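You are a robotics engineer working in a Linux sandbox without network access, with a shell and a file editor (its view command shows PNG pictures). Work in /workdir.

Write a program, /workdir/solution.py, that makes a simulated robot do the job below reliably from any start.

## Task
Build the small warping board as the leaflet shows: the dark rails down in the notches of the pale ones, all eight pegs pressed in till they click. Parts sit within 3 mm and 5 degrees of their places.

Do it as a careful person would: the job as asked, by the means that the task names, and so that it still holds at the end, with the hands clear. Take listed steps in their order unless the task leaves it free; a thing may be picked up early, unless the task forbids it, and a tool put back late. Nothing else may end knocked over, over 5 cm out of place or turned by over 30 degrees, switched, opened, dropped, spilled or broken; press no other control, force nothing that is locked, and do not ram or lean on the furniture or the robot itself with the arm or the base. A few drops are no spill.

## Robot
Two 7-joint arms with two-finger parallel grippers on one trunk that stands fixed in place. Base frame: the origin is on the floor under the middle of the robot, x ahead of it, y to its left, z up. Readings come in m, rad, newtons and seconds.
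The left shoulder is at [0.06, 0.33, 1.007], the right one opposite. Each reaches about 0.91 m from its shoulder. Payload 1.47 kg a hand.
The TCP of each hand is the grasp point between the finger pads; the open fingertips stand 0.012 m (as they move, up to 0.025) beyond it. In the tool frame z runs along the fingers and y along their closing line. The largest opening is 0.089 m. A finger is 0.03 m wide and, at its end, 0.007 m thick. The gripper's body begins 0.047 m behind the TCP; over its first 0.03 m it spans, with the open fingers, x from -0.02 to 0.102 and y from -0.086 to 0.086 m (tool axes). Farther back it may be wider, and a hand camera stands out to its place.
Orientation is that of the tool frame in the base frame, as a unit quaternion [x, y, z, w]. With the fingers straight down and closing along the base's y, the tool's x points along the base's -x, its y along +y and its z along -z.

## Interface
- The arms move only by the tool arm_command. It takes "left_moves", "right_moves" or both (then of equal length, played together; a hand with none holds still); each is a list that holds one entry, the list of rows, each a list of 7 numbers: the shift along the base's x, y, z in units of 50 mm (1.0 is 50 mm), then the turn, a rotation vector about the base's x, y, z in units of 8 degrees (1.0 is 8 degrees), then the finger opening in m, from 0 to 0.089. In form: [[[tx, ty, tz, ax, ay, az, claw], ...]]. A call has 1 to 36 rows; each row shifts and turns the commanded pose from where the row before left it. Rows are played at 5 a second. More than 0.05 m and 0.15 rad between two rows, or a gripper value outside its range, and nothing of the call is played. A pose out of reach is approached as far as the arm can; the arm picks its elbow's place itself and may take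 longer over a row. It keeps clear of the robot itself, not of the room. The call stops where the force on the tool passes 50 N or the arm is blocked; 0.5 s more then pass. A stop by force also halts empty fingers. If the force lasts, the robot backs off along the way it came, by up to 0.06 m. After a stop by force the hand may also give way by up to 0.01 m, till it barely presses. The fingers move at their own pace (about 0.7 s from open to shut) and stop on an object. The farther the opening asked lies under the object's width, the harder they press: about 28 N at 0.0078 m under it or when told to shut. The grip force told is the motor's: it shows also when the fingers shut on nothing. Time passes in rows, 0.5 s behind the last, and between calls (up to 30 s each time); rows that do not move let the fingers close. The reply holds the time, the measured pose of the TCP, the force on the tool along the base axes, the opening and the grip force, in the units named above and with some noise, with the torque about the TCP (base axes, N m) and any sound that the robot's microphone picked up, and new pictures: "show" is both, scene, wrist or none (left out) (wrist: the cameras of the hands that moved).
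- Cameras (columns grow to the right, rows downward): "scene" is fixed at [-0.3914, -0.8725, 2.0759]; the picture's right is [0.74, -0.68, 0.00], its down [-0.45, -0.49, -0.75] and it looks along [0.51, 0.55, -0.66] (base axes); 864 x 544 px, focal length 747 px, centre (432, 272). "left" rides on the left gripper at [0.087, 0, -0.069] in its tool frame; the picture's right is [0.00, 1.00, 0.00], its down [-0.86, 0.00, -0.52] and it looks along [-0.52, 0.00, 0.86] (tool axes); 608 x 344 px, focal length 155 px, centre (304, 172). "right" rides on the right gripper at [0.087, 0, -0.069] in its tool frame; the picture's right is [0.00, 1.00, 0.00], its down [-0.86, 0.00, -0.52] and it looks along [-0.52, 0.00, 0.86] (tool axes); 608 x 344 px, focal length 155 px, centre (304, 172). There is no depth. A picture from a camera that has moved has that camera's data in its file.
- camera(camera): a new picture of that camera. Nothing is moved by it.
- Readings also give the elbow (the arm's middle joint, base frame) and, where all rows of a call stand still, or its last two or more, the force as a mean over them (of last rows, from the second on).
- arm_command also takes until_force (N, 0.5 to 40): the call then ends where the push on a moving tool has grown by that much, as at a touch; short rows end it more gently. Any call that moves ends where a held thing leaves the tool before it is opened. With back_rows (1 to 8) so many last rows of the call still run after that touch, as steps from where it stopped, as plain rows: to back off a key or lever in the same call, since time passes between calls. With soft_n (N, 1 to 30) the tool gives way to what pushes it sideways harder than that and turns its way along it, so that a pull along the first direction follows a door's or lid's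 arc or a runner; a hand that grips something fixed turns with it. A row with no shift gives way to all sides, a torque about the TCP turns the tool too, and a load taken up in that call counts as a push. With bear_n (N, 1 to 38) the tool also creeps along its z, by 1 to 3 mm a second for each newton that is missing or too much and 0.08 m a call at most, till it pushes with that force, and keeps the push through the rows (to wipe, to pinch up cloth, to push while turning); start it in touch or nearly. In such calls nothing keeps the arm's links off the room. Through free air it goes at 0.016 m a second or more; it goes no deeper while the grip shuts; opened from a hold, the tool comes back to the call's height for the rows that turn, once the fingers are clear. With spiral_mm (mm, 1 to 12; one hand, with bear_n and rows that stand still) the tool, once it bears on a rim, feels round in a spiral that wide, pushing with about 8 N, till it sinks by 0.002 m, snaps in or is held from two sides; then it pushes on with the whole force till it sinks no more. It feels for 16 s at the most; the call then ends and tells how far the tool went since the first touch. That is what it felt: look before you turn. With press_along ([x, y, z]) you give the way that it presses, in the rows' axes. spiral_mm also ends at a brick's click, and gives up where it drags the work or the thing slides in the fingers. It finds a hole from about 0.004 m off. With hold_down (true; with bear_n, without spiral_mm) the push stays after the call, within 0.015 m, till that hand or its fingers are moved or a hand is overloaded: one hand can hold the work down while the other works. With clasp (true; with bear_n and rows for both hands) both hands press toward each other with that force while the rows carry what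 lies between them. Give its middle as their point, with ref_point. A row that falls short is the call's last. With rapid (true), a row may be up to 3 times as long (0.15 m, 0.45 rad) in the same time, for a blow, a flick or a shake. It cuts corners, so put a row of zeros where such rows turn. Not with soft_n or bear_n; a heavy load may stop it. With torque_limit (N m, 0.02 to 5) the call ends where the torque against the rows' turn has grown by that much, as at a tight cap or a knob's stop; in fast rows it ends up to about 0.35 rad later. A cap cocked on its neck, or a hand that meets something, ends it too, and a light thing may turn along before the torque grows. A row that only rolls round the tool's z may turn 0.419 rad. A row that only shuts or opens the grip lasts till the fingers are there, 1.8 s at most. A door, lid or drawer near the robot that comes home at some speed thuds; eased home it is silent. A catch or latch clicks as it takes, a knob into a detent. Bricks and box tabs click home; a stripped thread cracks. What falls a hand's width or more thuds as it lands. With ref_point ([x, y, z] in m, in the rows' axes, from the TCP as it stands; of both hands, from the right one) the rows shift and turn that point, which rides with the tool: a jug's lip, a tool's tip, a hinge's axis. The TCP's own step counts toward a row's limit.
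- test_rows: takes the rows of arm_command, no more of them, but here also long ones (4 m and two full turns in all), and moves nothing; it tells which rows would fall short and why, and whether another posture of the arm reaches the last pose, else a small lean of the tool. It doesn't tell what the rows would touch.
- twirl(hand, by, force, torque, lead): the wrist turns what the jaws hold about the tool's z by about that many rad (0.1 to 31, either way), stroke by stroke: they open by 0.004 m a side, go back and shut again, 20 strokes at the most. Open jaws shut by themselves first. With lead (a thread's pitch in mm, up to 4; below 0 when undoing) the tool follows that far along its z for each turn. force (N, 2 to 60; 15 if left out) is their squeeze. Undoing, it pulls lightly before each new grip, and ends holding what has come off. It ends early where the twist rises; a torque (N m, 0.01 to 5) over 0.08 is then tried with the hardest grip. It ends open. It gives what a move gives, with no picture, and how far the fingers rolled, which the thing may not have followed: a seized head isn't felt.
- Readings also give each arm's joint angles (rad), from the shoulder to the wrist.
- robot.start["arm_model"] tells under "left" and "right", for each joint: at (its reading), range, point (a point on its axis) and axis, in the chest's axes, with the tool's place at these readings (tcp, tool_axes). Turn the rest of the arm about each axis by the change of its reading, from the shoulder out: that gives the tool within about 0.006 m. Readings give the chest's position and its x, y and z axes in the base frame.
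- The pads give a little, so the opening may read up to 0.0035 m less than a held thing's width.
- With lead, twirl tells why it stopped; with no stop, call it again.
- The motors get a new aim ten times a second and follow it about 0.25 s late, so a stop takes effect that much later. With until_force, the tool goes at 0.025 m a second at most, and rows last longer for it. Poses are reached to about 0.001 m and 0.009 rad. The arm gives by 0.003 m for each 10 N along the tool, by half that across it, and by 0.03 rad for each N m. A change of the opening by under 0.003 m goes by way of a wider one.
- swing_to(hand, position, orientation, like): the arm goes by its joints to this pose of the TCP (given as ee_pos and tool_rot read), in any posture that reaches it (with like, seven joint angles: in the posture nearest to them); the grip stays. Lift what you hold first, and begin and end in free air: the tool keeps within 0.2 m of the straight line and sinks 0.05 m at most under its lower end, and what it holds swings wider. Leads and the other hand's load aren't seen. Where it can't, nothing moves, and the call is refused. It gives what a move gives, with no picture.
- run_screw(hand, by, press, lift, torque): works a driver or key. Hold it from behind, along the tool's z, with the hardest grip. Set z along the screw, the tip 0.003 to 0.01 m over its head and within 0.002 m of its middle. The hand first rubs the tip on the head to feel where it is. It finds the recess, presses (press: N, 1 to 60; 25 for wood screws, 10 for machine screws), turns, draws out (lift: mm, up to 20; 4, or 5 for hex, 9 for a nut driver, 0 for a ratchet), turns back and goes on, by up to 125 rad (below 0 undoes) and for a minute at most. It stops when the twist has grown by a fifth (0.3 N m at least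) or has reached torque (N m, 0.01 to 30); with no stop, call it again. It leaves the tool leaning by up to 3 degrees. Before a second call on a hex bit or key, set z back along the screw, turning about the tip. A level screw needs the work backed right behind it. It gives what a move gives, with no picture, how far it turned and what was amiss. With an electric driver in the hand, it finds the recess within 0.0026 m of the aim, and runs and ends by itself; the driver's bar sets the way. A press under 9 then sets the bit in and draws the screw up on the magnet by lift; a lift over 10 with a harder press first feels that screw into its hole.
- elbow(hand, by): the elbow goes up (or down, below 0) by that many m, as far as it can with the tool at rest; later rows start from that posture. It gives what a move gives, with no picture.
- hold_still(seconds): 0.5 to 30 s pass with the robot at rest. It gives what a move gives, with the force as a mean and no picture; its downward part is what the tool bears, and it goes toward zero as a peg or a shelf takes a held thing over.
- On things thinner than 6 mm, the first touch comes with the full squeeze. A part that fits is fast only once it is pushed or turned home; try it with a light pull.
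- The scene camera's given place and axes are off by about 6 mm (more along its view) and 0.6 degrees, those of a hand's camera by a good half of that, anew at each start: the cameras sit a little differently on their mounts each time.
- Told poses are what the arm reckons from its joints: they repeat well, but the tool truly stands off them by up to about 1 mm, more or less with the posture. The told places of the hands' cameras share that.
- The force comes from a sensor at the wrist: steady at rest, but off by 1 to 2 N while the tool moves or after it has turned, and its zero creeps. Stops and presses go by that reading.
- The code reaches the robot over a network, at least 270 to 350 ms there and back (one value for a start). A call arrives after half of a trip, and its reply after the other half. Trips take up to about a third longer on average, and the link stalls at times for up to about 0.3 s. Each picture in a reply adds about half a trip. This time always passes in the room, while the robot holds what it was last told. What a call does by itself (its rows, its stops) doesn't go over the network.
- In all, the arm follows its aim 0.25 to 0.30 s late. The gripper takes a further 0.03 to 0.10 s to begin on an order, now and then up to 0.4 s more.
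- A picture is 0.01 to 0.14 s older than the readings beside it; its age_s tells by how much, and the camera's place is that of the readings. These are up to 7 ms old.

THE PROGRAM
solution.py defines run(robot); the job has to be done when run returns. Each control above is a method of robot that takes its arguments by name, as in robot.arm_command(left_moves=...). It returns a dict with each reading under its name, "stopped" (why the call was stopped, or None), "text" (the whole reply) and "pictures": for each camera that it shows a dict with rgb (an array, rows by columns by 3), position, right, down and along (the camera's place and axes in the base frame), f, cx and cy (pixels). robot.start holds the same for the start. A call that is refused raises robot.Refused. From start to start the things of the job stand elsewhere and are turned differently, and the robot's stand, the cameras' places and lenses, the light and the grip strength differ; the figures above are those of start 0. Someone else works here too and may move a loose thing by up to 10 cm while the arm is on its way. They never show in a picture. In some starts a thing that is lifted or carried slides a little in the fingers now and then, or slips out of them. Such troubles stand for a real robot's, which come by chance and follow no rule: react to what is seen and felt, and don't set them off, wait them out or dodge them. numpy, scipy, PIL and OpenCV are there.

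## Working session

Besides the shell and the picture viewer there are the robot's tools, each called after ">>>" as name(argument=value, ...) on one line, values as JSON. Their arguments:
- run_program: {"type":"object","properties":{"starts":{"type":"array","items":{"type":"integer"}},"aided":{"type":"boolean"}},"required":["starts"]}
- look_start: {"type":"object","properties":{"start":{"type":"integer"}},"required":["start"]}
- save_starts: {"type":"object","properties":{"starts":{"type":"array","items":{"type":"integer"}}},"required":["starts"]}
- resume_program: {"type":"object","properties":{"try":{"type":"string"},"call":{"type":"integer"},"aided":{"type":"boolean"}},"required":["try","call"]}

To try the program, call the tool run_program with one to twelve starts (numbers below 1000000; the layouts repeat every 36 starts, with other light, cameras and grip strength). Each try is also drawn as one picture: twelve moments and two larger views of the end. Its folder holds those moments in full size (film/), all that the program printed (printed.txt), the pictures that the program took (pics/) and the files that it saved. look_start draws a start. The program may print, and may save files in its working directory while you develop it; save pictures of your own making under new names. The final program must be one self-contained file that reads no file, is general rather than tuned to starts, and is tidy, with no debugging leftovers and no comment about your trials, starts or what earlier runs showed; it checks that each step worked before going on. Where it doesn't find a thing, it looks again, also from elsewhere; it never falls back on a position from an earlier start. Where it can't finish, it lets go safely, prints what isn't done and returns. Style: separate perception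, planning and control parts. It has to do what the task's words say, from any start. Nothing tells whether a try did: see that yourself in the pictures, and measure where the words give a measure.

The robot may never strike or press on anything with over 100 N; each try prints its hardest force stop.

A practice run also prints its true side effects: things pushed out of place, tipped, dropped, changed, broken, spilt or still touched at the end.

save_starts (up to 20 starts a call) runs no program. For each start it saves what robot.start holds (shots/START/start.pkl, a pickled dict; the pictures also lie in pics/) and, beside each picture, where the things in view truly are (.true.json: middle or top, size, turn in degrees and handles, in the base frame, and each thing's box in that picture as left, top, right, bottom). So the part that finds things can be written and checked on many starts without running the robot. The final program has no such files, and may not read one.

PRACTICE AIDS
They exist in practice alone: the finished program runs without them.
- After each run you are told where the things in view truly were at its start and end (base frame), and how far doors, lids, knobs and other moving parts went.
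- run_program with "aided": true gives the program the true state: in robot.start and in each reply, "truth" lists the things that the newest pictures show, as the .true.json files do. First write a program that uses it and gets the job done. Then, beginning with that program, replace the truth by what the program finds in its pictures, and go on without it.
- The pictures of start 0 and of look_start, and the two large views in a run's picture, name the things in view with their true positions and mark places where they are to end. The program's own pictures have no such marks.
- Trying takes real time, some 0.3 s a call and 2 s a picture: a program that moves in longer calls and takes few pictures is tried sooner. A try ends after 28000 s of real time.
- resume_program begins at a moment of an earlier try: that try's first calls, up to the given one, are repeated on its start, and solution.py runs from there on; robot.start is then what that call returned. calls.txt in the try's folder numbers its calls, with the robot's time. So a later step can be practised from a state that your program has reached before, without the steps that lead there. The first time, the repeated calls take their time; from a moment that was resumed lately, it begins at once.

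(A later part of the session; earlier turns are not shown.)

```bash
cd /workdir/dev; cat src/30_bench.py
```

```text
Load = namedtuple("Load", "hand body pose origin")  # pose: in the tool's frame; origin: the body as it lay
Area = namedtuple("Area", "pose half_size")  # a rectangle on the table
CONFIRMED = 0.5  # share of a body's edges that have to agree with a picture
PAD_MIDDLE = np.array([0, 0, 0.006])


class Bench:
    """What is known of the table and the things on it."""

    def __init__(self):
        self.calibration = {hand: Calibration() for hand in SIDE}
        self.table_z = 0.75
        self.table_limits = None
        self.leaflet = None
        self.rails = [Body(kind, Pose()) for kind in ("pale", "pale", "dark", "dark")]
        self.stand = Body("stand", Pose())
        self.sockets = [Hole(self.stand, x, y) for x, y in STAND_SOCKETS]
        self.holes = [Hole(rail, sign * (NOTCH_AT["dark"] if rail.kind == "dark" else INNER_HOLE_AT), 0)
                      for rail in reversed(self.rails) for sign in (-1, 1)]
        self.pegs = [Body("peg", Pose(socket.seat), self.stand) for socket in self.sockets]
        self.frame = []  # the rails that are joined to each other
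        self.fastened = []  # the pegs that have clicked
        self.lost = []  # the things whose places are not known
        self.load = None

    @property
    def bodies(self):
        return [body for body in self.rails + [self.stand] + self.pegs if body not in self.lost]

    @property
    def resting(self):
        return [body for body in self.bodies if not (self.load and self.load.body is body)]

    @property
    def rail_z(self):
        return self.table_z + RAIL_HEIGHT / 2

    def of_kind(self, kind):
        return [rail for rail in self.rails if rail.kind == kind]

    def with_pegs(self, body):
        return [body] + [peg for peg in self.pegs if peg.holder is body]

    def peg_in(self, hole):
        return next((peg for peg in self.with_pegs(hole.holder)[1:]
                     if np.linalg.norm(peg.pose.p - hole.seat) < 0.015), None)

    def group_of(self, body):
        """The things that move together with the body; the first one bears the others."""
        root = body.holder or body
        return [part for member in (self.frame if root in self.frame else [root]) for part in self.with_pegs(member)]

    def groups(self, bodies):
        return [group for body in bodies if (group := self.group_of(body))[0] is body]

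    def lies_flat(self, body):
        """Whether the body lies level on the table itself."""
        height = body.bar.p[2] - BAR_SIZE[body.kind][2] / 2 - self.table_z
        return body.bar.R[2, 2] > 1 - 1e-9 and abs(height) < 1e-6

    def lose(self, body):
        self.lost += [part for part in self.group_of(body) if part not in self.lost]

    def relocate(self, body, pose):
        motion = pose @ body.pose.inverse()
        for part in self.group_of(body):
            part.pose = motion @ part.pose

    def level_off(self, body, tolerance):
        """Takes a body to lie flat on the table if both its ends are that near to doing so."""
        length, _, height = BAR_SIZE[body.kind]
        ends = body.bar([(-length / 3, 0, 0), (length / 3, 0, 0)])
        if ends[:, 2].max() < self.table_z + height / 2 + tolerance:
            self.relocate(body, lying_pose(body.kind, body.bar.p, body.bar.yaw, self.table_z))

    def view(self, hand, picture, tool):
        return View(hand, picture, tool, self.calibration[hand], self.table_z)

    # ---- first acquaintance -------------------------------------------------

    def discover(self, views):
        """Finds the table, the rails and the stand with its pegs; tells whether all were there."""
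        def overlap(z):
            layers = np.array([[TopMap.layer([view], kind, z) for kind in RAIL_LENGTH] for view in views])
            layers = layers[:, :, TopMap.X[:, 0] > views[0].camera.p[0]]
            return layers.min(0).sum() / max(layers.max(0).sum(), 1)

        self.table_z = max(np.arange(0.70, 0.83, 0.005), key=overlap) - 0.013
        self.lost = self.rails + self.with_pegs(self.stand)
        if not all(self.search(views, rail) for rail in self.rails):
            return False
        self.table_z = float(np.median([rail.pose.p[2] for rail in self.rails])) - RAIL_HEIGHT / 2
        for rail in self.rails:
            self.level_off(rail, np.inf)
        return self.search(views, self.stand)

    def calibrate(self, views):
        """Finds the cameras' errors and the table's height; tells whether all views agree."""
        everything = Freedom([0, 0, 0.01, 0, 0, 0], self.bodies, Pose())
        freedoms = [everything, *(sliding([rail]) for rail in self.rails), *map(arm_play, views)]
        for hand in SIDE:
            own = [view for view in views if view.hand == hand]
            freedoms += [Freedom([0.003] * 3 + [0.006] * 3, views=own, mount=True), LensFreedom(own)]
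        fit(views, self.rails, self.bodies, freedoms, (9, 4, 2, 2))
        self.table_z = self.rails[0].pose.p[2] - RAIL_HEIGHT / 2
        self.calibration.update({view.hand: view.calibration() for view in views})
        checks = [fit([view], self.rails, self.bodies, [], (2,)).values() for view in views]
        return all(sum(a.count for a in check) > 0.6 * sum(a.expected for a in check) for check in checks)

    def measure_surroundings(self, views):
        """Finds the usable part of the table, and the leaflet by its print."""
        corners = np.vstack([body.corners() for body in self.bodies])
        low, high = corners.min(0), corners.max(0)
        xs, ys = TopMap.X[:, 0], TopMap.Y[0]
        known = [self._hidden_cells(view) for view in views]
        top = np.all([(TopMap.layer([view], "table", self.table_z) > 0.3) | hidden
                      for view, hidden in zip(views, known)], 0)
        off_table = top[:, (ys > low[1]) & (ys < high[1])].mean(1) < 0.6
        near = xs[off_table & (xs < low[0] + 0.03)].max(initial=xs[0])
        off_table = top[(xs > near + 0.01) & (xs < near + 0.08)].mean(0) < 0.5
        right = ys[off_table & (ys < low[1] + 0.03)].max(initial=low[1] - 0.1)
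        self.table_limits = np.array([(near, right), (max(high[0], near + 0.35), high[1] + 0.02)])

        view, hidden = max(zip(views, known), key=lambda pair: pair[0].camera.p[1])
        printed = (TopMap.layer([view], "wood", self.table_z) > 0.7) & ~hidden
        printed &= (TopMap.X > near + 0.15) & (TopMap.Y > right + 0.05) & (TopMap.Y < high[1] + 0.15)
        printed = cv2.morphologyEx(printed.astype(np.uint8), cv2.MORPH_OPEN, np.ones((3, 3))) > 0
        if printed.any():
            front = TopMap.X[printed].min()
            span = TopMap.Y[printed & (TopMap.X < front + 0.08)]
            self.leaflet = Area(Pose((front + 0.065, (span.min() + span.max()) / 2, self.table_z)),
                                np.array([0.1, np.ptp(span) / 2 + 0.03]))

    def _hidden_cells(self, view):
        """The cells of the table that the view does not show, or only beside or behind known things."""
        covered = np.zeros(view.image.shape[:2], np.uint8)
        for body in self.bodies:
            cv2.fillConvexPoly(covered, cv2.convexHull(view.project(body.corners())[0].astype(np.int32)), 1)
        pixels, seen = view.project(np.stack([TopMap.X, TopMap.Y, np.full_like(TopMap.X, self.table_z)], -1))
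        return ~seen | (view.sample(cv2.dilate(covered, np.ones((7, 7))), pixels) > 0)

    # ---- keeping track ------------------------------------------------------

    def track(self, views):
        """Refines the poses of the things in the views; gives those seen, and those plainly not in place."""
        before = {body: body.pose for body in self.resting}
        groups = self.groups(self.resting)
        freedoms = [sliding(group) if self.lies_flat(group[0]) else tumbling(group[0]) for group in groups]
        play = 0.00005 if len(self.frame) == 4 else 0.0005
        freedoms += [sliding(self.with_pegs(rail), play, 10 * play) for rail in self.frame]
        carrier = next((view for view in views if self.load and self.load.hand == view.hand), None)
        freedoms += [arm_play(view, [self.load.body] if view is carrier else []) for view in views]
        if carrier:
            self._search_load(carrier)
            freedoms.append(self._play_in_fingers(carrier))
        agreement = fit(views, self.bodies, self.bodies, freedoms)
        agrees = {body: result.share > CONFIRMED and result.count > (10 if body.kind == "peg" else 30)
                  for body, result in agreement.items()}
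        seen = []
        for group in groups:
            distance = min(np.linalg.norm(body.bar.p - views[0].camera.p) for body in group)
            if any(agrees[body] for body in group) and (len(views) > 1 or distance < 0.3):
                self.level_off(group[0], 0.004)
                seen += group
            else:
                for body in group:
                    body.pose = before[body]
        if carrier and agrees[self.load.body]:
            self.load = self.load._replace(pose=carrier.tool.inverse() @ self.load.body.pose)
            seen.append(self.load.body)
        gone = [body for body in self.resting if body.holder is None and agreement[body].expected > 80
                and max(agreement[part].share for part in self.with_pegs(body)) < 0.25]
        return seen, gone

    def _grip_frame(self, view):
        """A frame on the held body's axis between the pads, with x along it and y along the closing line."""
        bar = self.load.body.bar
        across = unit(np.cross(bar.R[:, 0], view.tool.R[:, 1]))
        return Pose(bar(bar.local(view.tool(PAD_MIDDLE)) * (1, 0, 0)),
                    np.stack([bar.R[:, 0], np.cross(across, bar.R[:, 0]), across], 1))

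    def _play_in_fingers(self, view):
        across, tip = (0.0002, 0.015) if self.load.body.kind == "peg" else (0.003, 0.05)
        return Freedom([0.002, 0.0003, across, 0.003, tip, 0.003], [self.load.body], self._grip_frame(view))

    def _search_load(self, view):
        """Puts the held body where it fits the view best, in case it slid in the fingers."""
        body, best = self.load.body, (-np.inf, None)
        expected = body.pose = view.tool @ self.load.pose
        grip = self._grip_frame(view)
        sinks = [0] if body.kind == "peg" else [0, 1]
        for slide in sorted(itertools.product(range(-3, 4), sinks, range(-2, 3)), key=np.linalg.norm):
            body.pose = expected.turned(0.12 * slide[2] * grip.R[:, 1], grip.p)
            body.pose = body.pose.shifted(0.007 * slide[0] * grip.R[:, 0] - 0.006 * slide[1] * UP)
            result = fit([view], [body], self.bodies, [self._play_in_fingers(view)], (9, 4, 2))[body]
            score = result.count * result.share * (1 - 0.07 * np.linalg.norm(slide))
            if score > best[0]:
                best = (score, body.pose)
                if result.share > 0.65 and result.count > 10:
                    break
        body.pose = best[1]

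    # ---- finding things again -----------------------------------------------

    def search(self, views, body):
        """Looks all over the views for a lost body and what goes with it; tells whether it was found."""
        group, old = self.group_of(body), body.pose
        scene, best = self.bodies + group, (0, old, None)
        for guess, holder in self._guesses(views, body):
            self.relocate(body, guess)
            if holder:
                freedom = Freedom([0, 0, 0.002, 0.03, 0.03, 0], group, guess.raised(TENON_LENGTH / 2))
            else:
                fit(views, group, scene, [sliding(group, 0.02, 0.1)], (8, 4))
                freedom = sliding(group) if len(group) > 1 or body is self.stand else tumbling(body)
            results = fit(views, group, scene, [freedom]).values()
            count = sum(result.count for result in results)
            share = sum(r.share * r.expected for r in results) / max(sum(r.expected for r in results), 1)
            if share > CONFIRMED and count > (30 if body.kind == "peg" else 60) and count * share > best[0]:
                best = (count * share, body.pose, holder)
        self.relocate(body, best[1])
        body.holder = best[2]
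        if best[0]:
            self.lost = [part for part in self.lost if part not in group]
        return best[0] > 0

    def _guesses(self, views, body):
        """(pose, holder) wherever the colours suggest that the body may be."""
        kind, (length, width, height) = body.kind, BAR_SIZE[body.kind]
        guesses = []
        for support in self.table_z + np.array([0, 0.011, 0.022] if kind == "peg" else [0]):
            layer = TopMap.layer(views, kind, support + height * {"peg": 0.5, "stand": 1}.get(kind, 0.75))
            if kind == "stand":
                layer = np.minimum(layer + TopMap.layer(views, "peg", support + height), 1)
            for score, x, y, yaw in TopMap.bars(layer, length, width, 4):
                yaw = body.bar.yaw + wrap(yaw - body.bar.yaw, np.pi)
                if score > 0.25:
                    guesses += [(lying_pose(kind, (x, y), yaw + turn, support), None)
                                for turn in ([0, np.pi] if kind == "peg" else [0])]
        twins = [other.bar for other in self.resting if other.kind == kind and other.holder is None]
        guesses = [(pose, None) for pose, _ in guesses
                   if not any(np.abs(twin.local((pose @ BAR[kind])([(-0.04, 0, 0), (0.04, 0, 0)]))[:, :2]
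                                     / (length / 2 + 0.02, 0.012)).max() < 1 for twin in twins)]
        if kind == "peg":
            guesses += [(Pose(hole.seat), hole.holder) for hole in self.sockets + self.holes
                        if hole.holder not in self.lost and not self.peg_in(hole)]
        return guesses
```

```bash
cd /workdir/dev; cat src/40_plan.py
```

```text
# =============================================================================
# Planning: reach, clearance, the board's site, and the next step
# =============================================================================

FINGER_TIP = 0.0245  # how far the fingertips stand beyond the TCP
CAMERA_MOUNT = np.array([0.087, 0, -0.069])
OPENING = {"pale": 0.052, "dark": 0.052, "peg": 0.028}
PEG_GRIP_HEIGHT = 0.075
PEG_LEANS = np.array([15, 25, 35, 45]) * DEG
BOARD_HALF_SIZE = np.array([RAIL_LENGTH["pale"], RAIL_LENGTH["dark"]]) / 2

# The steps. Grip and touch are poses of the tool in the body's frame.
Carry = namedtuple("Carry", "body hand grip target joins")
Drag = namedtuple("Drag", "body hand touch shift")
Insert = namedtuple("Insert", "body hand grip hole")


class Reach:
    """Where the arms can bring their tools."""

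    def __init__(self, start):
        model = start["arm_model"]
        self.shoulder = {hand: np.add(start["chest position"], model[hand]["point"][0]) for hand in SIDE}
        joints = np.array(model["right"]["point"])
        self.length = np.linalg.norm(joints[3] - joints[0]) + np.linalg.norm(joints[4] - joints[3])
        wrist_to_tool = np.array(model["right"]["tcp"]) - joints[5]
        self.wrist_back = abs(wrist_to_tool @ model["right"]["axis"][6])
        self.wrist_aside = np.sqrt(wrist_to_tool @ wrist_to_tool - self.wrist_back ** 2)

    def radius(self, hand, points):
        return np.linalg.norm((points - self.shoulder[hand])[..., :2], axis=-1)

    def outward(self, hand, point):
        return bearing(point - self.shoulder[hand])

    def slack(self, hand, tool):
        """How much farther the arm could stretch; below zero if it cannot take the pose."""
        if abs(wrap(tool_yaw(tool) - self.outward(hand, tool.p))) > 125 * DEG:
            return -1.0
        line = tool.p - self.wrist_back * tool.R[:, 2] - self.shoulder[hand]
        across = np.linalg.norm(line @ tool.R[:, :2])
        return self.length - 0.008 - np.hypot(line @ tool.R[:, 2], across - self.wrist_aside)


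def tool_yaw(tool):
    return wrap(bearing(tool.R[:, 1]) + np.pi / 2)


def hand_boxes(opening):
    """The fingers, knuckles, body, camera and wrist as boxes in the tool's frame."""
    half = opening / 2
    finger = np.array([[(-0.015, half, -0.012), (0.015, half + 0.007, FINGER_TIP)],
                       [(-0.012, half, -0.012), (0.012, half + 0.014, 0.015)],
                       [(-0.017, half, -0.030), (0.017, half + 0.023, -0.012)],
                       [(-0.017, half, -0.075), (0.017, half + 0.053, -0.030)]])
    rest = [[(-0.022, -0.052, -0.077), (0.040, 0.052, -0.045)],
            [(0.060, -0.022, -0.130), (0.125, 0.022, -0.047)],
            [(-0.045, -0.055, -0.190), (0.075, 0.055, -0.077)],
            [(-0.135, -0.100, -0.310), (0.060, 0.100, -0.190)]]
    return np.concatenate([finger, finger * (1, -1, 1), rest])


def box_distance(points, boxes):
    """The least distance between any point and any box; below zero inside."""
    excess = np.abs(points[:, None] - boxes.mean(1)) - np.abs(boxes[:, 1] - boxes[:, 0]) / 2
    distances = np.linalg.norm(np.maximum(excess, 0), axis=-1) + np.minimum(excess.max(-1), 0)
    return distances.min(initial=1.0)


def lattice(low, high, spacing):
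    axes = [np.linspace(a, b, int(np.ceil((b - a) / spacing)) + 1) for a, b in zip(low, high)]
    return np.stack(np.meshgrid(*axes), -1).reshape(-1, len(axes))


CLOUDS = {kind: lattice(*BOUNDS[kind], 0.0101) for kind in BOXES}
CLOUDS["peg"] = np.vstack([circle_samples(z * UP, PEG_RADIUS, 8)[:, :3] for z in np.linspace(0, PEG_LENGTH, 10)])


class Space:
    """The obstacles on the table, as points."""

    def __init__(self, bench, without=()):
        self.table_z = bench.table_z
        clouds = [body.pose(CLOUDS[body.kind]) for body in bench.resting if body not in without]
        if bench.leaflet:
            depth, width = bench.leaflet.half_size
            y, z = lattice((-width, 0), (width, 0.28), 0.015).T
            clouds.append(bench.leaflet.pose(np.stack([0.65 * z - depth, y, z], 1)))
        self.points = np.vstack(clouds + [np.empty((0, 3))])

    def _clearance(self, pose, boxes):
        points = pose.local(self.points)
        near = ((points > boxes.min((0, 1)) - 0.03) & (points < boxes.max((0, 1)) + 0.03)).all(1)
        return min(box_distance(points[near], boxes), 0.03)

    def hand_clearance(self, tool, opening):
        boxes = hand_boxes(opening)
        lowest = tool.p[2] + (boxes[-4:] * tool.R[2]).min(1).sum(1).min()
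        return min(self._clearance(tool, boxes), lowest - self.table_z)

    def body_clearance(self, kind, pose):
        return self._clearance(pose, BOUNDS[kind][None])


def footprint(kind, pose):
    bar = pose @ BAR[kind]
    size = BAR_SIZE[kind]
    return Area(Pose.level(bar.p, bar.yaw), np.array([max(size[0] * np.hypot(*bar.R[:2, 0]), size[1]), size[1]]) / 2)


def gap_between(a, b):
    """The gap between two areas along the side that parts them best; below zero if they overlap."""
    axes = np.hstack([a.pose.R[:2, :2], b.pose.R[:2, :2]])
    extents = np.concatenate([a.half_size, b.half_size]) @ np.abs(axes.T @ axes)
    return (np.abs((a.pose.p - b.pose.p)[:2] @ axes) - extents).max()


def slots(site, kind):
    """The two places of that kind of rail in a board whose middle is the site."""
    if kind == "pale":
        return [site @ Pose((0, sign * NOTCH_AT["dark"], 0)) for sign in (1, -1)]
    return [site @ Pose.level((sign * NOTCH_AT["pale"], 0, 0), np.pi / 2) for sign in (1, -1)]


def reversed_rail(pose):
    return pose @ Pose.level((0, 0, 0), np.pi)


def joints(kind, pose):
    return pose([(-NOTCH_AT[kind], 0, 0), (NOTCH_AT[kind], 0, 0)])


def offset_from(rail, slot):
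    """How far the rail's joints are from their places in a slot, whichever way round it lies."""
    own, wanted = joints(rail.kind, rail.pose), joints(rail.kind, slot)
    return min(np.linalg.norm(own - ends, axis=1).max() for ends in (wanted, wanted[::-1]))


def peg_tool(tip, yaw, lean):
    """The tool that holds an upright peg whose tip is at that point."""
    tool = tool_pose(tip + PEG_GRIP_HEIGHT * UP, yaw, lean)
    return tool.shifted(-tool.R @ PAD_MIDDLE)


def upright_tool(tool, in_hand, tip):
    """The tool pose nearest to the given one that holds a peg upright with its tip at that point."""
    axis = (tool @ in_hand).R[:, 2]
    tool = tool.turned(unit(np.cross(axis, UP)) * np.arccos(np.clip(axis[2], -1, 1)))
    return tool.shifted(tip - tool(in_hand.p))


def side_grips(kind):
    """(cost, tool in the body's frame) for the ways to hold a lying body by its sides."""
    leans, places = ((0, 25, 45, 52), (-0.018, -0.005, 0.01, -0.03)) if kind == "peg" else (
        (0, 15, 30, 42), np.arange(-3, 4) * 0.025)
    for lean, along, yaw in itertools.product(np.array(leans) * DEG, places, (0, np.pi)):
        lowest = FINGER_TIP * np.cos(lean) + 0.015 * np.sin(lean)
        tool = tool_pose((along - 0.007 * np.sin(lean) * np.cos(yaw), 0, lowest + 0.0018 - BAR_SIZE[kind][2] / 2),
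                         yaw, lean)
        cost = 60 * abs(along - places[0]) + lean if kind == "peg" else (lean / (22 * DEG)) ** 2 + (along / 0.025) ** 2
        yield cost, BAR[kind] @ tool


def cheapest(options):
    return min(options, key=lambda option: option[0], default=(np.inf, None))


class Planner:
    """Chooses the next step from the state of the bench, and the ways to carry it out."""

    def __init__(self, bench, reach):
        self.bench, self.reach = bench, reach
        self.troubles = []  # (hand, tool pose) where something went wrong

    def next_step(self):
        """The next step in the leaflet's order, or None if there is none."""
        return self.peg_step() if len(self.bench.frame) == 4 else self.rail_step()

    # ---- ways through the air -----------------------------------------------

    def route(self, hand, start, goal, opening):
        """Poses that lead to the goal as low as is safe: up, across and down."""
        space = Space(self.bench)
        load = self.bench.load if self.bench.load and self.bench.load.hand == hand else None

        def room(tool):
            free = min(space.hand_clearance(tool, opening), 0.012 + self.reach.slack(hand, tool))
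            if load:
                held = Body(load.body.kind, tool @ load.pose)
                free = min(free, space.body_clearance(held.kind, held.pose),
                           held.corners()[:, 2].min() - space.table_z)
            return free

        def least_room(way, enough):
            least = 1.0
            for a, b in zip(way, way[1:]):
                length = np.linalg.norm(b.p - a.p) + 0.15 * np.linalg.norm(rotation_vector(b.R @ a.R.T))
                for share in np.linspace(0, 1, int(length / 0.012) + 2):
                    least = min(least, room(a.toward(b, share)))
                    if least <= enough:
                        return least
            return least

        outward = self.reach.outward(hand, (start.p + goal.p) / 2)
        turn = wrap(tool_yaw(goal) - outward) - wrap(tool_yaw(start) - outward)
        best = (-np.inf, None)
        for height in np.arange(min(start.p[2], goal.p[2]), max(start.p[2], goal.p[2]) + 0.16, 0.012):
            up, over = (pose.at_height(max(pose.p[2], height)) for pose in (start, goal))
            middle = up.turned(turn / 2 * UP).toward(over.turned(-turn / 2 * UP), 0.5)
            for detour in (0, -0.04, 0.04, -0.09):
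                way = [up, middle.shifted(detour * heading(outward)), over]
                free = least_room(way, best[0] + 0.001)
                if free > best[0] + 0.001:
                    best = (free, way if detour or abs(turn) > 2.5 else way[::2])
                if best[0] > 0.009:
                    return [pose for pose in best[1] if min(np.linalg.norm(pose.p - end.p)
                                                           for end in (start, goal)) > 1e-6
                            or pose is way[1]] + [goal]
        return best[1] + [goal]

    # ---- the site -----------------------------------------------------------

    def margin_on_table(self, area):
        extent = np.abs(area.pose.R[:2, :2]) @ area.half_size
        low, high = self.bench.table_limits
        return min((area.pose.p[:2] - extent - low).min(), (high - area.pose.p[:2] - extent).min())

    def gap_to_fixtures(self, area):
        fixtures = [footprint("stand", self.bench.stand.pose)] + [self.bench.leaflet] * bool(self.bench.leaflet)
        return min(gap_between(area, fixture) for fixture in fixtures)

    def sits_in(self, rail, slot, tolerance):
        return self.bench.lies_flat(rail) and offset_from(rail, slot) < tolerance

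    def board(self):
        """The middle of the two pale rails."""
        first, second = self.bench.of_kind("pale")
        return Pose.level((first.pose.p + second.pose.p) / 2, first.pose.yaw)

    def crossings(self):
        """The two places of dark rails across the pale rails' notches, as those lie now."""
        first, second = (joints("pale", rail.pose) for rail in self.bench.of_kind("pale"))
        if (first[1] - first[0]) @ (second[1] - second[0]) < 0:
            second = second[::-1]
        return [Pose.level((a + b) / 2, bearing(b - a)) for a, b in zip(first, second)]

    def joined_rails(self):
        """The dark rails that lie in the notches of both pale rails."""
        return [rail for rail in self.bench.of_kind("dark")
                if any(self.sits_in(rail, slot, 0.003) for slot in self.crossings())]

    def _strain(self, points):
        """For each hand and point, a cost that grows as the arm has to stretch."""
        radii = np.array([self.reach.radius(hand, np.array(points)) for hand in SIDE])
        return (np.maximum(radii - 0.72, 0) / 0.1) ** 2 + 20 * (radii > 0.845)

    def _site_cost(self, site):
        area = Area(site, BOARD_HALF_SIZE)
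        margin, gap = self.margin_on_table(area), self.gap_to_fixtures(area)
        if margin < 0.006 or gap < 0.012:
            return np.inf
        cost = 2 * ramp(margin, 0.05, 0) + ramp(gap, 0.04, 0)
        holes = site([(x * sx, NOTCH_AT["dark"] * sy, 0) for x in (NOTCH_AT["pale"], INNER_HOLE_AT)
                      for sx in (-1, 1) for sy in (-1, 1)])
        sockets = [socket.seat for socket in self.bench.sockets]
        strain = np.maximum(self._strain(sockets)[:, :, None], self._strain(holes)[:, None]).min(0)
        cost += 0.6 * strain[linear_sum_assignment(strain)].sum()
        places = slots(site, "pale")
        cost += sum(1.5 * (max(min(self.reach.radius(hand, slot.p) for hand in SIDE) - 0.70, 0) / 0.05) ** 2
                    for slot in places)
        cost += sum(1.5 for rail in self.bench.of_kind("pale")
                    if not any(self.sits_in(rail, slot, 0.001) for slot in places))
        cost += sum(1.5 for rail in self.bench.of_kind("dark")
                    if gap_between(area, footprint("dark", rail.pose)) < 0.008)
        return cost

    def choose_site(self):
        """The place for the board that needs few moves and little stretching, or None."""
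        pales = self.bench.of_kind("pale")
        sites = [slot for rail in pales if self.bench.lies_flat(rail) for slot in slots(rail.pose, "pale")]
        for site in sites:
            if all(any(self.sits_in(rail, slot, 0.012) for slot in slots(site, "pale")) for rail in pales):
                if np.isfinite(self._site_cost(site)):
                    return site
        near = self.bench.table_limits[0, 0]
        sites += [Pose.level((x, y, self.bench.rail_z), yaw * DEG)
                  for x in np.arange(near + 0.118, near + 0.22, 0.012)
                  for y in np.arange(-0.3, 0.3, 0.02) for yaw in (90, 80, 100, 70, 110)]
        costs = np.array([self._site_cost(site) for site in sites])
        for index in np.argsort(costs)[:np.isfinite(costs).sum()]:
            if all(self._can_reach(kind, slot) for kind in RAIL_LENGTH for slot in slots(sites[index], kind)):
                return sites[index]
        return None

    # ---- taking things and laying them down ---------------------------------

    def _can_reach(self, kind, pose):
        return any(self.reach.slack(hand, pose @ grip) > 0.008 for _, grip in side_grips(kind) for hand in SIDE
                   if abs(grip.p[0]) < (0.06 if kind == "pale" else 0.035))

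    def _tool_cost(self, space, hand, tool, opening):
        slack = self.reach.slack(hand, tool)
        if slack < 0 or (free := space.hand_clearance(tool, opening)) < 0.002:
            return np.inf
        twist = wrap(tool_yaw(tool) - self.reach.outward(hand, tool.p))
        troubles = sum(other == hand and np.linalg.norm((pose.p - tool.p)[:2]) < 0.04
                       and np.linalg.norm(pose.R - tool.R) < 0.3 for other, pose in self.troubles)
        return 2 * ramp(slack, 0.03, 0) + 4 * ramp(free, 0.010, 0) + 0.25 * twist ** 2 + troubles ** 2

    def best_yaw(self, space, hand, tool, axis_point):
        """(cost, tool) after the best turn of a tool that holds a peg about the peg's upright axis."""
        straight = self.reach.outward(hand, axis_point) - tool_yaw(tool)
        tools = [tool.turned((straight + turn * DEG) * UP, axis_point) for turn in range(-120, 121, 12)]
        return cheapest((self._tool_cost(space, hand, turned, OPENING["peg"]), turned) for turned in tools)

    def _pickups(self, body, pose, hands=SIDE):
        """(cost, hand, grip) for the ways to take the body if it were at that pose."""
        space = Space(self.bench, [body])
        if body.holder:
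            options = [(cost + 2 * lean, hand, pose.inverse() @ tool) for hand in hands for lean in PEG_LEANS
                       for cost, tool in [self.best_yaw(space, hand, peg_tool(pose.p, 0, lean), pose.p)]]
        else:
            options = [(cost + self._tool_cost(space, hand, pose @ grip, OPENING[body.kind]), hand, grip)
                       for cost, grip in side_grips(body.kind) for hand in hands]
        return [option for option in options if np.isfinite(option[0])]

    def _carry(self, body, pickups, place, joins, space):
        """(cost, step) that takes the body to the place in one grip."""
        targets = [place] if body.kind == "peg" else [place, reversed_rail(place)]
        return cheapest((cost + self._tool_cost(space, hand, target @ grip, OPENING[body.kind])
                         + 0.5 * abs(wrap((target @ BAR[body.kind]).yaw - body.bar.yaw)),
                         Carry(body, hand, grip, target, joins))
                        for cost, hand, grip in pickups for target in targets)

    def _park(self, body, site, toward, leads_on):
        """A step that lays the body on a free place (off the site, if given) for which leads_on(place) holds."""
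        pickups = self._pickups(body, body.pose)
        if not pickups:
            return self._drag(body)
        others = [footprint(other.kind, other.pose) for other in self.bench.resting
                  if other is not body and other.holder is None] + [Area(site, BOARD_HALF_SIZE)] * bool(site)
        places = [Body(body.kind, lying_pose(body.kind, point, yaw, self.bench.table_z))
                  for point in lattice(*self.bench.table_limits, 0.025)
                  for yaw in np.arange(12 if body.kind == "peg" else 6) * np.pi / 6]
        places.sort(key=lambda place: np.linalg.norm(place.bar.p - body.bar.p) + np.linalg.norm(place.bar.p - toward.p)
                    + 0.1 * abs(wrap(place.bar.yaw - toward.yaw, np.pi)) + 0.3 * self._strain([place.bar.p]).min())
        space = Space(self.bench, [body])
        for place in places:
            area = footprint(body.kind, place.pose)
            if (self.margin_on_table(area) > (0.05 if body.kind == "peg" else 0.01)
                    and self.gap_to_fixtures(area) > 0.02 and all(gap_between(area, other) > 0.02 for other in others)):
                cost, step = self._carry(body, pickups, place.pose, False, space)
                if np.isfinite(cost) and leads_on(place.pose):
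                    return step
        return self._drag(body)

    def _drag(self, body):
        """A pull with the fingertips on a body that no hand can grip, to where one can."""
        space, (length, _, height) = Space(self.bench, [body]), BAR_SIZE[body.kind]
        touches = []
        for hand, along, turn, lean in itertools.product(
                SIDE, (0, -0.02, 0.02, -0.055, 0.055, -0.088, 0.088), range(-90, 91, 15), (25, 45)):
            if abs(along) < length / 2:
                spot = body.bar((along, 0, height / 2))
                tool = tool_pose(spot, self.reach.outward(hand, spot) + turn * DEG, lean * DEG)
                tool = tool.shifted(-tool.R @ (-0.014, 0, FINGER_TIP))
                touches.append((self._tool_cost(space, hand, tool.raised(0.003), 0) + (along / 0.04) ** 2, hand, tool))
        cost, hand, tool = cheapest(touches)
        options = []
        for stroke, angle in itertools.product([0.03] if body.kind == "peg" else [0.04, 0.08, 0.12], range(0, 360, 30)):
            shift = stroke * heading(angle * DEG)
            place = body.pose.shifted(shift)
            area = footprint(body.kind, place)
            if (np.isfinite(cost + self._tool_cost(space, hand, tool.shifted(shift).raised(0.003), 0))
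                    and self.margin_on_table(area) > -0.001 and self.gap_to_fixtures(area) > 0.015):
                bumps = sum(space.body_clearance(body.kind, body.pose.shifted(share * shift)) < 0.003
                            for share in (0.33, 0.67, 1))
                grip_cost = min(cheapest(self._pickups(body, place))[0], 30)
                options.append((grip_cost + 10 * bumps + 20 * self.reach.radius(hand, place.p),
                                Drag(body, hand, body.pose.inverse() @ tool, shift)))
        return cheapest(options)[1]

    # ---- rails --------------------------------------------------------------

    def _park_rail(self, rail, site, slot):
        later = Space(self.bench, self.bench.rails)
        return self._park(rail, site, slot, lambda place: np.isfinite(
            self._carry(rail, self._pickups(rail, place), slot, False, later)[0]))

    def _fill(self, site, rails, places, joins):
        """The step that brings one of the rails to one of the places, or clears the way for it."""
        options = []
        for rail in rails:
            pickups, space = self._pickups(rail, rail.pose), Space(self.bench, [rail])
            for slot in places:
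                in_way = [other for other in self.bench.rails if other is not rail
                          and (rail.kind, other.kind) != ("dark", "pale")
                          and gap_between(footprint(rail.kind, slot), footprint(other.kind, other.pose)) < 0.008]
                cost, step = self._carry(rail, pickups, slot, joins, space)
                cost = min(cost, 50) + 100 * len(in_way) + 10 * np.linalg.norm(slot.p - rail.pose.p)
                options.append((cost, step if cost < 50 else None, rail, slot, in_way))
        for _, step, rail, slot, in_way in sorted(options, key=lambda option: option[0]):
            if in_way:
                rail = in_way[0]
                slot = min(slots(site, rail.kind), key=lambda place: np.linalg.norm(place.p - rail.pose.p))
            step = step or self._park_rail(rail, site if in_way else None, slot)
            if step:
                return step
        return None

    def rail_step(self):
        """The next step toward the frame; a rail that lies on top of others goes first."""
        joined, pales = self.joined_rails(), self.bench.of_kind("pale")
        site = self.board() if joined else self.choose_site()
        if site is None:
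            return None
        rails = [rail for rail in pales if not joined
                 and not any(self.sits_in(rail, slot, 0.0015) for slot in slots(site, "pale"))]
        if rails:
            places = [slot for slot in slots(site, "pale") if not any(self.sits_in(rail, slot, 0.0015) for rail in pales)]
        else:
            rails = [rail for rail in self.bench.of_kind("dark") if rail not in joined]
            places = [slot for slot in self.crossings() if not any(self.sits_in(rail, slot, 0.003) for rail in joined)]
        joins = rails != pales
        top = max(self.bench.rails, key=lambda rail: rail.pose.p[2])
        if top.pose.p[2] < self.bench.rail_z + 0.003:
            return self._fill(site, rails, places, joins)
        if top in rails:
            return self._fill(site, [top], places, joins)
        return self._park_rail(top, site, slots(site, top.kind)[0])

    def joint_target(self, rail, rough):
        """The exact place near a rough one where the rail fits the pale rails as they lie now."""
        if rail.kind == "dark":
            places = self.crossings()
        else:
            other = next(pale for pale in self.bench.of_kind("pale") if pale is not rail)
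            places = [other.pose @ Pose((0, sign * 2 * NOTCH_AT["dark"], 0)) for sign in (1, -1)]
        place = min(places, key=lambda pose: np.linalg.norm(pose.p - rough.p))
        return place if place.R[:, 0] @ rough.R[:, 0] > 0 else reversed_rail(place)

    # ---- pegs ---------------------------------------------------------------

    def open_holes(self):
        """The holes without a fastened peg; those at the corners come first."""
        return [hole for hole in self.bench.holes if self.bench.peg_in(hole) not in self.bench.fastened]

    def seated_tool(self, hand, tool, in_hand, hole, space):
        """(cost, tool) for the best pose of a tool whose peg is home in the hole."""
        return self.best_yaw(space, hand, upright_tool(tool, in_hand, hole.seat), hole.seat)

    def vantage(self, hand, goal):
        """A pose near the goal from which the held peg shows against the table inside the frame."""
        board, above, space = self.board(), goal.raised(TENON_LENGTH + 0.02), Space(self.bench)
        shoulder = (above @ self.bench.load.pose)(TENON_LENGTH * UP)
        sight = shoulder - above(CAMERA_MOUNT)
        backdrop = shoulder + sight * (board.p[2] - shoulder[2]) / min(sight[2], -0.1)
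        for limits in np.array([(0.06, 0.02, 1), (0.03, 0.0, 1), (0.075, 0.035, 1)]):
            tool = above.shifted(board(np.clip(board.local(backdrop), -limits, limits)) - backdrop)
            if (np.isfinite(self._tool_cost(space, hand, tool, OPENING["peg"]))
                    and space.body_clearance("peg", tool @ self.bench.load.pose) > 0.01):
                return tool
        return above

    def _insert(self, peg, pose, holes, hands=SIDE):
        """(cost, step) that takes the peg, if it were at that pose, to one of the holes in one grip."""
        space = Space(self.bench, [peg])
        return cheapest((cost + self.seated_tool(hand, pose @ grip, grip.inverse(), hole, space)[0],
                         Insert(peg, hand, grip, hole))
                        for cost, hand, grip in self._pickups(peg, pose, hands) if grip.R[2, 2] < -np.cos(48 * DEG)
                        for hole in holes)

    def _stray_peg_step(self, peg, due):
        """A step for a peg that stands loose in a hole of the board, or lies about."""
        holes = [hole for hole in due if self.bench.peg_in(hole) is (peg if peg.holder else None)]
        cost, step = self._insert(peg, peg.pose, holes)
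        if np.isfinite(cost):
            return step
        if peg.holder:
            return None
        holes += [socket for socket in self.bench.sockets if not self.bench.peg_in(socket)]
        cost, step = self._insert(peg, peg.pose, holes)
        if np.isfinite(cost):
            return step
        return self._park(peg, self.board(), Pose(self.board().p),
                          lambda place: np.isfinite(self._insert(peg, place, holes)[0]))

    def peg_step(self):
        """The next peg and its hole, such that the pegs left can still reach the holes left."""
        holes = self.open_holes()
        due = [hole for hole in holes if hole.holder.kind == holes[0].holder.kind]
        pegs = self.bench.with_pegs(self.bench.stand)[1:]
        for peg in self.bench.pegs:
            if peg not in pegs + self.bench.fastened + self.bench.lost and (step := self._stray_peg_step(peg, due)):
                return step
        if not pegs:
            return None
        seats = [hole.seat for hole in holes]
        strain = np.maximum(self._strain([peg.pose.p for peg in pegs])[:, :, None], self._strain(seats)[:, None])
        options = []
        for (h, hand), (i, peg), (j, hole) in itertools.product(enumerate(SIDE), enumerate(pegs), enumerate(holes)):
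            if hole in due and not self.bench.peg_in(hole):
                rest = np.delete(np.delete(strain.min(0), i, 0), j, 1)
                cost = (strain[h, i, j] + rest[linear_sum_assignment(rest)].sum()
                        + 8 * np.linalg.norm(peg.pose.p - self.board().p) + 2 * self.reach.radius(hand, peg.pose.p)
                        - 3 * np.linalg.norm(hole.seat - self.bench.stand.pose.p))
                options.append((cost, hand, peg, hole))
        best = (np.inf, None)
        for cost, hand, peg, hole in sorted(options, key=lambda option: option[0]):
            if cost + 2 > best[0]:
                break
            handling, step = self._insert(peg, peg.pose, [hole], [hand])
            best = cheapest([best, (cost + handling, step)])
        return best[1]
```

```bash
cd /workdir/dev; cat src/50_control.py src/90_debug.py
```

```text
# =============================================================================
# Control: moving one arm
# =============================================================================

FAST, STEADY, SLOW = 0.04, 0.025, 0.005  # metres per row
MAX_ROWS, ROW_SHIFT, ROW_TURN = 36, 0.05, 8 * DEG


class Setback(Exception):
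    """A step did not go as planned; the job has to take stock before it goes on."""


class Arm:
    """Moves one hand to poses and keeps its newest readings."""

    def __init__(self, robot, hand):
        self.robot, self.hand = robot, hand
        self.reply = robot.start
        self.error = Pose()
        self.opening = WIDEST_OPENING
        self.held_width = None
        self.clicked = False  # whether a click was heard since the fingers last shut
        self._aim = self.told

    @property
    def told(self):
        turn = Rotation.from_quat(self.reply[f"{self.hand}_tool_rot"])
        return Pose(self.reply[f"{self.hand}_ee_pos"], turn.as_matrix())

    @property
    def pose(self):
        """The tool's pose, corrected by what the hand's camera last showed."""
        return Pose(self.told.p + self.error.p, self.error.R @ self.told.R)

    @property
    def gap(self):
        return self.reply[f"{self.hand}_finger_gap"]

    @property
    def joints(self):
        return self.reply[f"{self.hand}_joint angles"]

    def correct(self, told, seen):
        self.error = Pose(seen.p - told.p, seen.R @ told.R.T)

    def _call(self, control, **arguments):
        try:
            self.reply = getattr(self.robot, control)(**arguments)
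        except self.robot.Refused as refusal:
            self._aim = self.told
            raise Setback(f"the robot refused a move: {refusal}") from refusal
        self.clicked |= any(word in str(self.reply.get("heard")) for word in ("snap", "click"))
        if self.reply["stopped"] or control != "arm_command" or "bear_n" in arguments:
            self._aim = self.told
        if self.held_width and (self.gap < self.held_width - 0.005 or "left the tool" in str(self.reply["stopped"])):
            self.held_width = None
            raise Setback(f"a part slipped out of the {self.hand} hand")

    def _rest(self, count):
        return [[0.0] * 6 + [self.opening]] * count

    def _rows_to(self, goal, pace):
        goal = Pose(goal.p - self.error.p, self.error.R.T @ goal.R)
        shift, turn = goal.p - self._aim.p, rotation_vector(goal.R @ self._aim.R.T)
        count = int(max(np.linalg.norm(shift) / pace, np.linalg.norm(turn) / min(0.14, 5 * pace))) + 1
        self._aim = goal
        row = np.concatenate([shift / ROW_SHIFT, turn / ROW_TURN]) / count
        return [row.tolist() + [self.opening]] * count

    def _play(self, rows, show="none", **options):
        """Plays rows, and tells why they were stopped, if they were."""
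        for first in range(0, len(rows), MAX_ROWS):
            self._call("arm_command", **{f"{self.hand}_moves": [rows[first:first + MAX_ROWS]]}, **options,
                       show=show if first + MAX_ROWS >= len(rows) else "none")
            if self.reply["stopped"]:
                break
        return self.reply["stopped"]

    def move(self, *goals, pace=FAST, look=False):
        """Goes through free air along the goals, pausing at each corner."""
        for way in (goals, goals[-1:]):
            rows = [row for goal in way for row in self._rows_to(goal, pace) + self._rest(1)]
            stopped = self._play(rows + self._rest(2 * look), "wrist" if look else "none")
            if stopped:
                raise Setback(f"the {self.hand} arm was {stopped}")
            miss = self._aim.inverse() @ self.told
            if np.linalg.norm(miss.p) < 0.0025 and np.linalg.norm(rotation_vector(miss.R)) < 0.02:
                self._aim = self._aim.toward(self.told, 0.3)
                return
            self._aim = self.told
        raise Setback(f"the {self.hand} arm does not reach its goal")

    def swing(self, goal, posture):
        """Goes to a goal high in the air by the joints, in the posture nearest to the given one."""
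        self._call("swing_to", hand=self.hand, position=goal.p.tolist(),
                   orientation=Rotation.from_matrix(goal.R).as_quat().tolist(), like=list(posture))

    def raise_elbow(self):
        """Brings the elbow back over the arm if it has wandered out sideways, toward the room."""
        if abs(self.joints[2]) > 0.3:
            self._call("elbow", hand=self.hand, by=0.2)

    def settle(self, goal, points, tolerance, tries=5):
        """Comes down on the goal afresh until the points (tool frame) are that near their places."""
        for attempt in range(tries):
            miss = (self.pose(points) - goal(points))[:, :2]
            if np.linalg.norm(miss, axis=1).max() < tolerance * (1 + attempt / tries):
                return
            self.move(goal.shifted(0.002 * UP + 0.0007 * heading(2.4 * attempt)), goal)

    def feel(self, goal, force):
        """Goes toward the goal, and tells whether it met that much force on the way."""
        return bool(self._play(self._rows_to(goal, SLOW) + self._rest(1), until_force=force))

    def push(self, *goals, pace=SLOW):
        """Aims at goals beyond a contact, so that the arm's spring presses."""
        self._play([row for goal in goals for row in self._rows_to(goal, pace)] + self._rest(2))

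    def press(self, force, **options):
        """Bears straight down with that force for a moment."""
        self._play(self._rest(8), bear_n=force, press_along=[0, 0, -1], **options)

    def set_opening(self, opening):
        if opening != self.opening:
            self.opening, self.held_width = opening, None
            self._play(self._rest(1))

    def grip(self, width):
        """Shuts the fingers, and tells whether they hold something that wide."""
        self.set_opening(0.0)
        self.clicked = False
        self.held_width = width if abs(self.gap - width) < 0.004 else None
        return bool(self.held_width)

    def picture(self):
        if self.hand not in self.reply.get("pictures", {}):
            self._play(self._rest(2), show="wrist")
        return self.reply["pictures"].pop(self.hand)




# ---- development recorder (not part of the final program) ----
import pickle as _pk, traceback as _tb, time as _tm
np.set_printoptions(precision=1, suppress=True, linewidth=250)
_LOG = []; _REC = []; _ST = {'t': 0, 'n': 0, 'truth': None}
def _log(*a): _LOG.append(f"[{_ST['n']} {_ST['t']}] " + ' '.join(str(x) for x in a))
class _Proxy:
    def __init__(s, r): s._r = r; s.start = r.start; s.Refused = r.Refused; _REC.append(('start', {}, {**r.start, 'pictures': dict(r.start.get('pictures', {}))}))
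    def __getattr__(s, n):
        def call(**kw):
            r = getattr(s._r, n)(**kw); _REC.append((n, kw, {**r, 'pictures': dict(r.get('pictures', {}))}))
            _ST['n'] += 1; _ST['t'] = r.get('time', _ST['t'])
            if r.get('truth'): _ST['truth'] = r['truth']
            if r.get('stopped') and 'as much as was asked' not in r['stopped']: _log('STOPPED', r['stopped'])
            if r.get('heard'): _log('heard', r['heard'])
            ex = {k: v for k, v in r.items() if not k.startswith(('left_', 'right_', 'stopped in row', 'chest', 'left joints', 'right joints')) and k not in ('stopped', 'text', 'time', 'truth', 'pictures', 'heard')}
            if ex: _log('EXTRA', ex)
            return r
        return call
def _ps(p): return f"{p.p*1000}y{p.yaw/DEG:.1f}"
def _ts(p): return f"{p.p*1000}y{tool_yaw(p)/DEG:.0f}l{np.arcsin(p.R[2,0])/DEG:.0f}"
def _fmt(x):
    if isinstance(x, Pose): return _ts(x) if x.R[2, 2] < -0.2 else _ps(x)
    if isinstance(x, Body): return x.kind + (_ps(x.pose) if x.kind != 'peg' else f"{x.pose.p*1000}ax{x.pose.R[:,2]*10}")
    if isinstance(x, Arm): return x.hand
    if isinstance(x, tuple) and hasattr(x, '_fields'): return type(x).__name__ + '(' + ' '.join(_fmt(v) for v in x) + ')'
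    if isinstance(x, (list, tuple)): return '[' + ' '.join(_fmt(v) for v in x) + ']'
    if isinstance(x, np.ndarray): return str(x * 1000).replace('\n', '')
    if isinstance(x, float): return f'{x:.4f}'
    return str(x) if not isinstance(x, View) else 'V'
def _wrap(cls, name, before=None, after=None):
    if not hasattr(cls, name): return
    f = getattr(cls, name)
    def g(self, *a, **k):
        c = before(self, *a, **k) if before else None
        t = _tm.process_time(); r = f(self, *a, **k); _ST['dt'] = _tm.process_time() - t
        if after: after(self, r, c, *a, **k)
        return r
    setattr(cls, name, g)
_fit = fit
def fit(*a, **k):
    _ST['ag'] = _fit(*a, **k); return _ST['ag']
def _force(a): return np.array(a.reply.get(f"{a.hand}_mean force", a.reply[f"{a.hand}_force"]))
def _terr(x):
    T = _ST['truth']; T = T.get('things', T) if isinstance(T, dict) else T
    d = [x.bar.p - t['centre'] for t in T or [] if x.kind in t['name'] and (x.kind == 'stand') == ('stand' in t['name'])]
    return min(d, key=np.linalg.norm) * 1000 if d else None
def _after_track(b, r, old, views, *a, **k):
    held = b.load.body if b.load else None
    s = ' '.join(f"{x.kind[:2]}{'*' if x is held else ''}{int(g.share*100)}/{g.expected}" for x, g in _ST['ag'].items() if g.expected or x is held)
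    _log(f"  track {_ST['dt']:.1f}s", s, 'gone', _fmt(r[1]) if r[1] else '')
    if b.load and old:
        d = old.pose.inverse() @ b.load.pose
        _log('  load moved', held.kind, d.p * 1000, 'deg', rotation_vector(d.R) / DEG, 'in tool', b.load.pose.p * 1000, 'err', _terr(held), 'seen', held in r[0])
    if not b.fastened:
        A, B = b.of_kind('pale'); j = A.pose.local(joints('pale', B.pose)); j = j[np.argsort(j[:, 0])]
        if abs(abs(j[0, 1]) - .144) < .01 and abs(j[0, 2]) < .001: _log('  pales: shear %.2f spacing %.2f %.2f' % (j[:, 0].mean() * 1000, *(np.abs(j[:, 1]) * 1000 - 144)))
_wrap(Bench, 'track', lambda b, *a, **k: b.load, _after_track)
_wrap(Bench, 'level_off', lambda b, x, t: None if b.lies_flat(x) else _log('  level_off', x.kind, (x.bar([(-BAR_SIZE[x.kind][0] / 3, 0, 0), (BAR_SIZE[x.kind][0] / 3, 0, 0)])[:, 2] - b.table_z - BAR_SIZE[x.kind][2] / 2) * 1000))
for _c, _ns in ((Planner, 'next_step'), (Bench, 'discover calibrate')):
    for _n in _ns.split(): _wrap(_c, _n, None, lambda s, r, c, *a, _n=_n, **k: _log(_n, f"{_ST['dt']:.1f}s", _fmt(r)))
_wrap(Bench, 'search', None, lambda b, r, c, v, x: _log('search', f"{_ST['dt']:.1f}s", r, _fmt(x), 'in', x.holder and x.holder.kind, 'err', _terr(x)))
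_wrap(Bench, 'measure_surroundings', None, lambda b, r, c, *a: _log('table', round(b.table_z, 4), _fmt(b.table_limits), _fmt(b.leaflet), 'err', *[_terr(x) for x in b.rails]))
_wrap(Arm, 'feel', None, lambda a, r, c, goal, *x, **k: _log('  feel', r, 'off', (a.pose.p - goal.p) * 1000, 'F', _force(a)))
_wrap(Arm, 'push', None, lambda a, r, c, *g, **k: None if k.get('pace', 0) > .006 else _log('  push off', (a.pose.p - g[-1].p) * 1000, 'z %.1f' % (a.pose.p[2] * 1000), 'F', _force(a)))
_wrap(Arm, 'press', lambda a, *x, **k: a.pose.p, lambda a, r, c, *g, **k: _log('  press', g, k, 'went', (a.pose.p - c) * 1000, 'z %.1f' % (a.pose.p[2] * 1000), 'F', _force(a)))
_wrap(Arm, 'raise_elbow', lambda a: (a.joints[2], a.reply[a.hand + '_elbow'], a.told.p), lambda a, r, c: c[0] != a.joints[2] and _log('  elbow', a.hand, c[0], c[1], '->', a.joints[2], a.reply[a.hand + '_elbow'], (a.told.p - c[2]) * 1000))
_wrap(Arm, 'settle', lambda *a, **k: _ST['n'], lambda a, r, c, goal, pts, *x, **k: _log('  settle', _ST['n'] - c, _fmt(a.pose(pts) - goal(pts))))
_wrap(Job, 'take_stock', lambda *a, **k: _log('TAKE STOCK'))
_si = Setback.__init__
def _sinit(s, *a):
    _si(s, *a); _log('SETBACK', *a); _ST['sb'] = _ST.get('sb', 0) + 1
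    if _ST['sb'] == 12: raise RuntimeError('too many setbacks')
Setback.__init__ = _sinit
_run = run
def run(robot):
    try: _run(_Proxy(robot))
    except Exception: _log(_tb.format_exc()); print('CRASH', _tb.format_exc().splitlines()[-1])
    finally:
        if not getattr(robot, 'start', {}).get('replay'):
            open('log.txt', 'w').write('\n'.join(_LOG) + '\n'); _pk.dump(_REC, open('rec.pkl', 'wb'))
```

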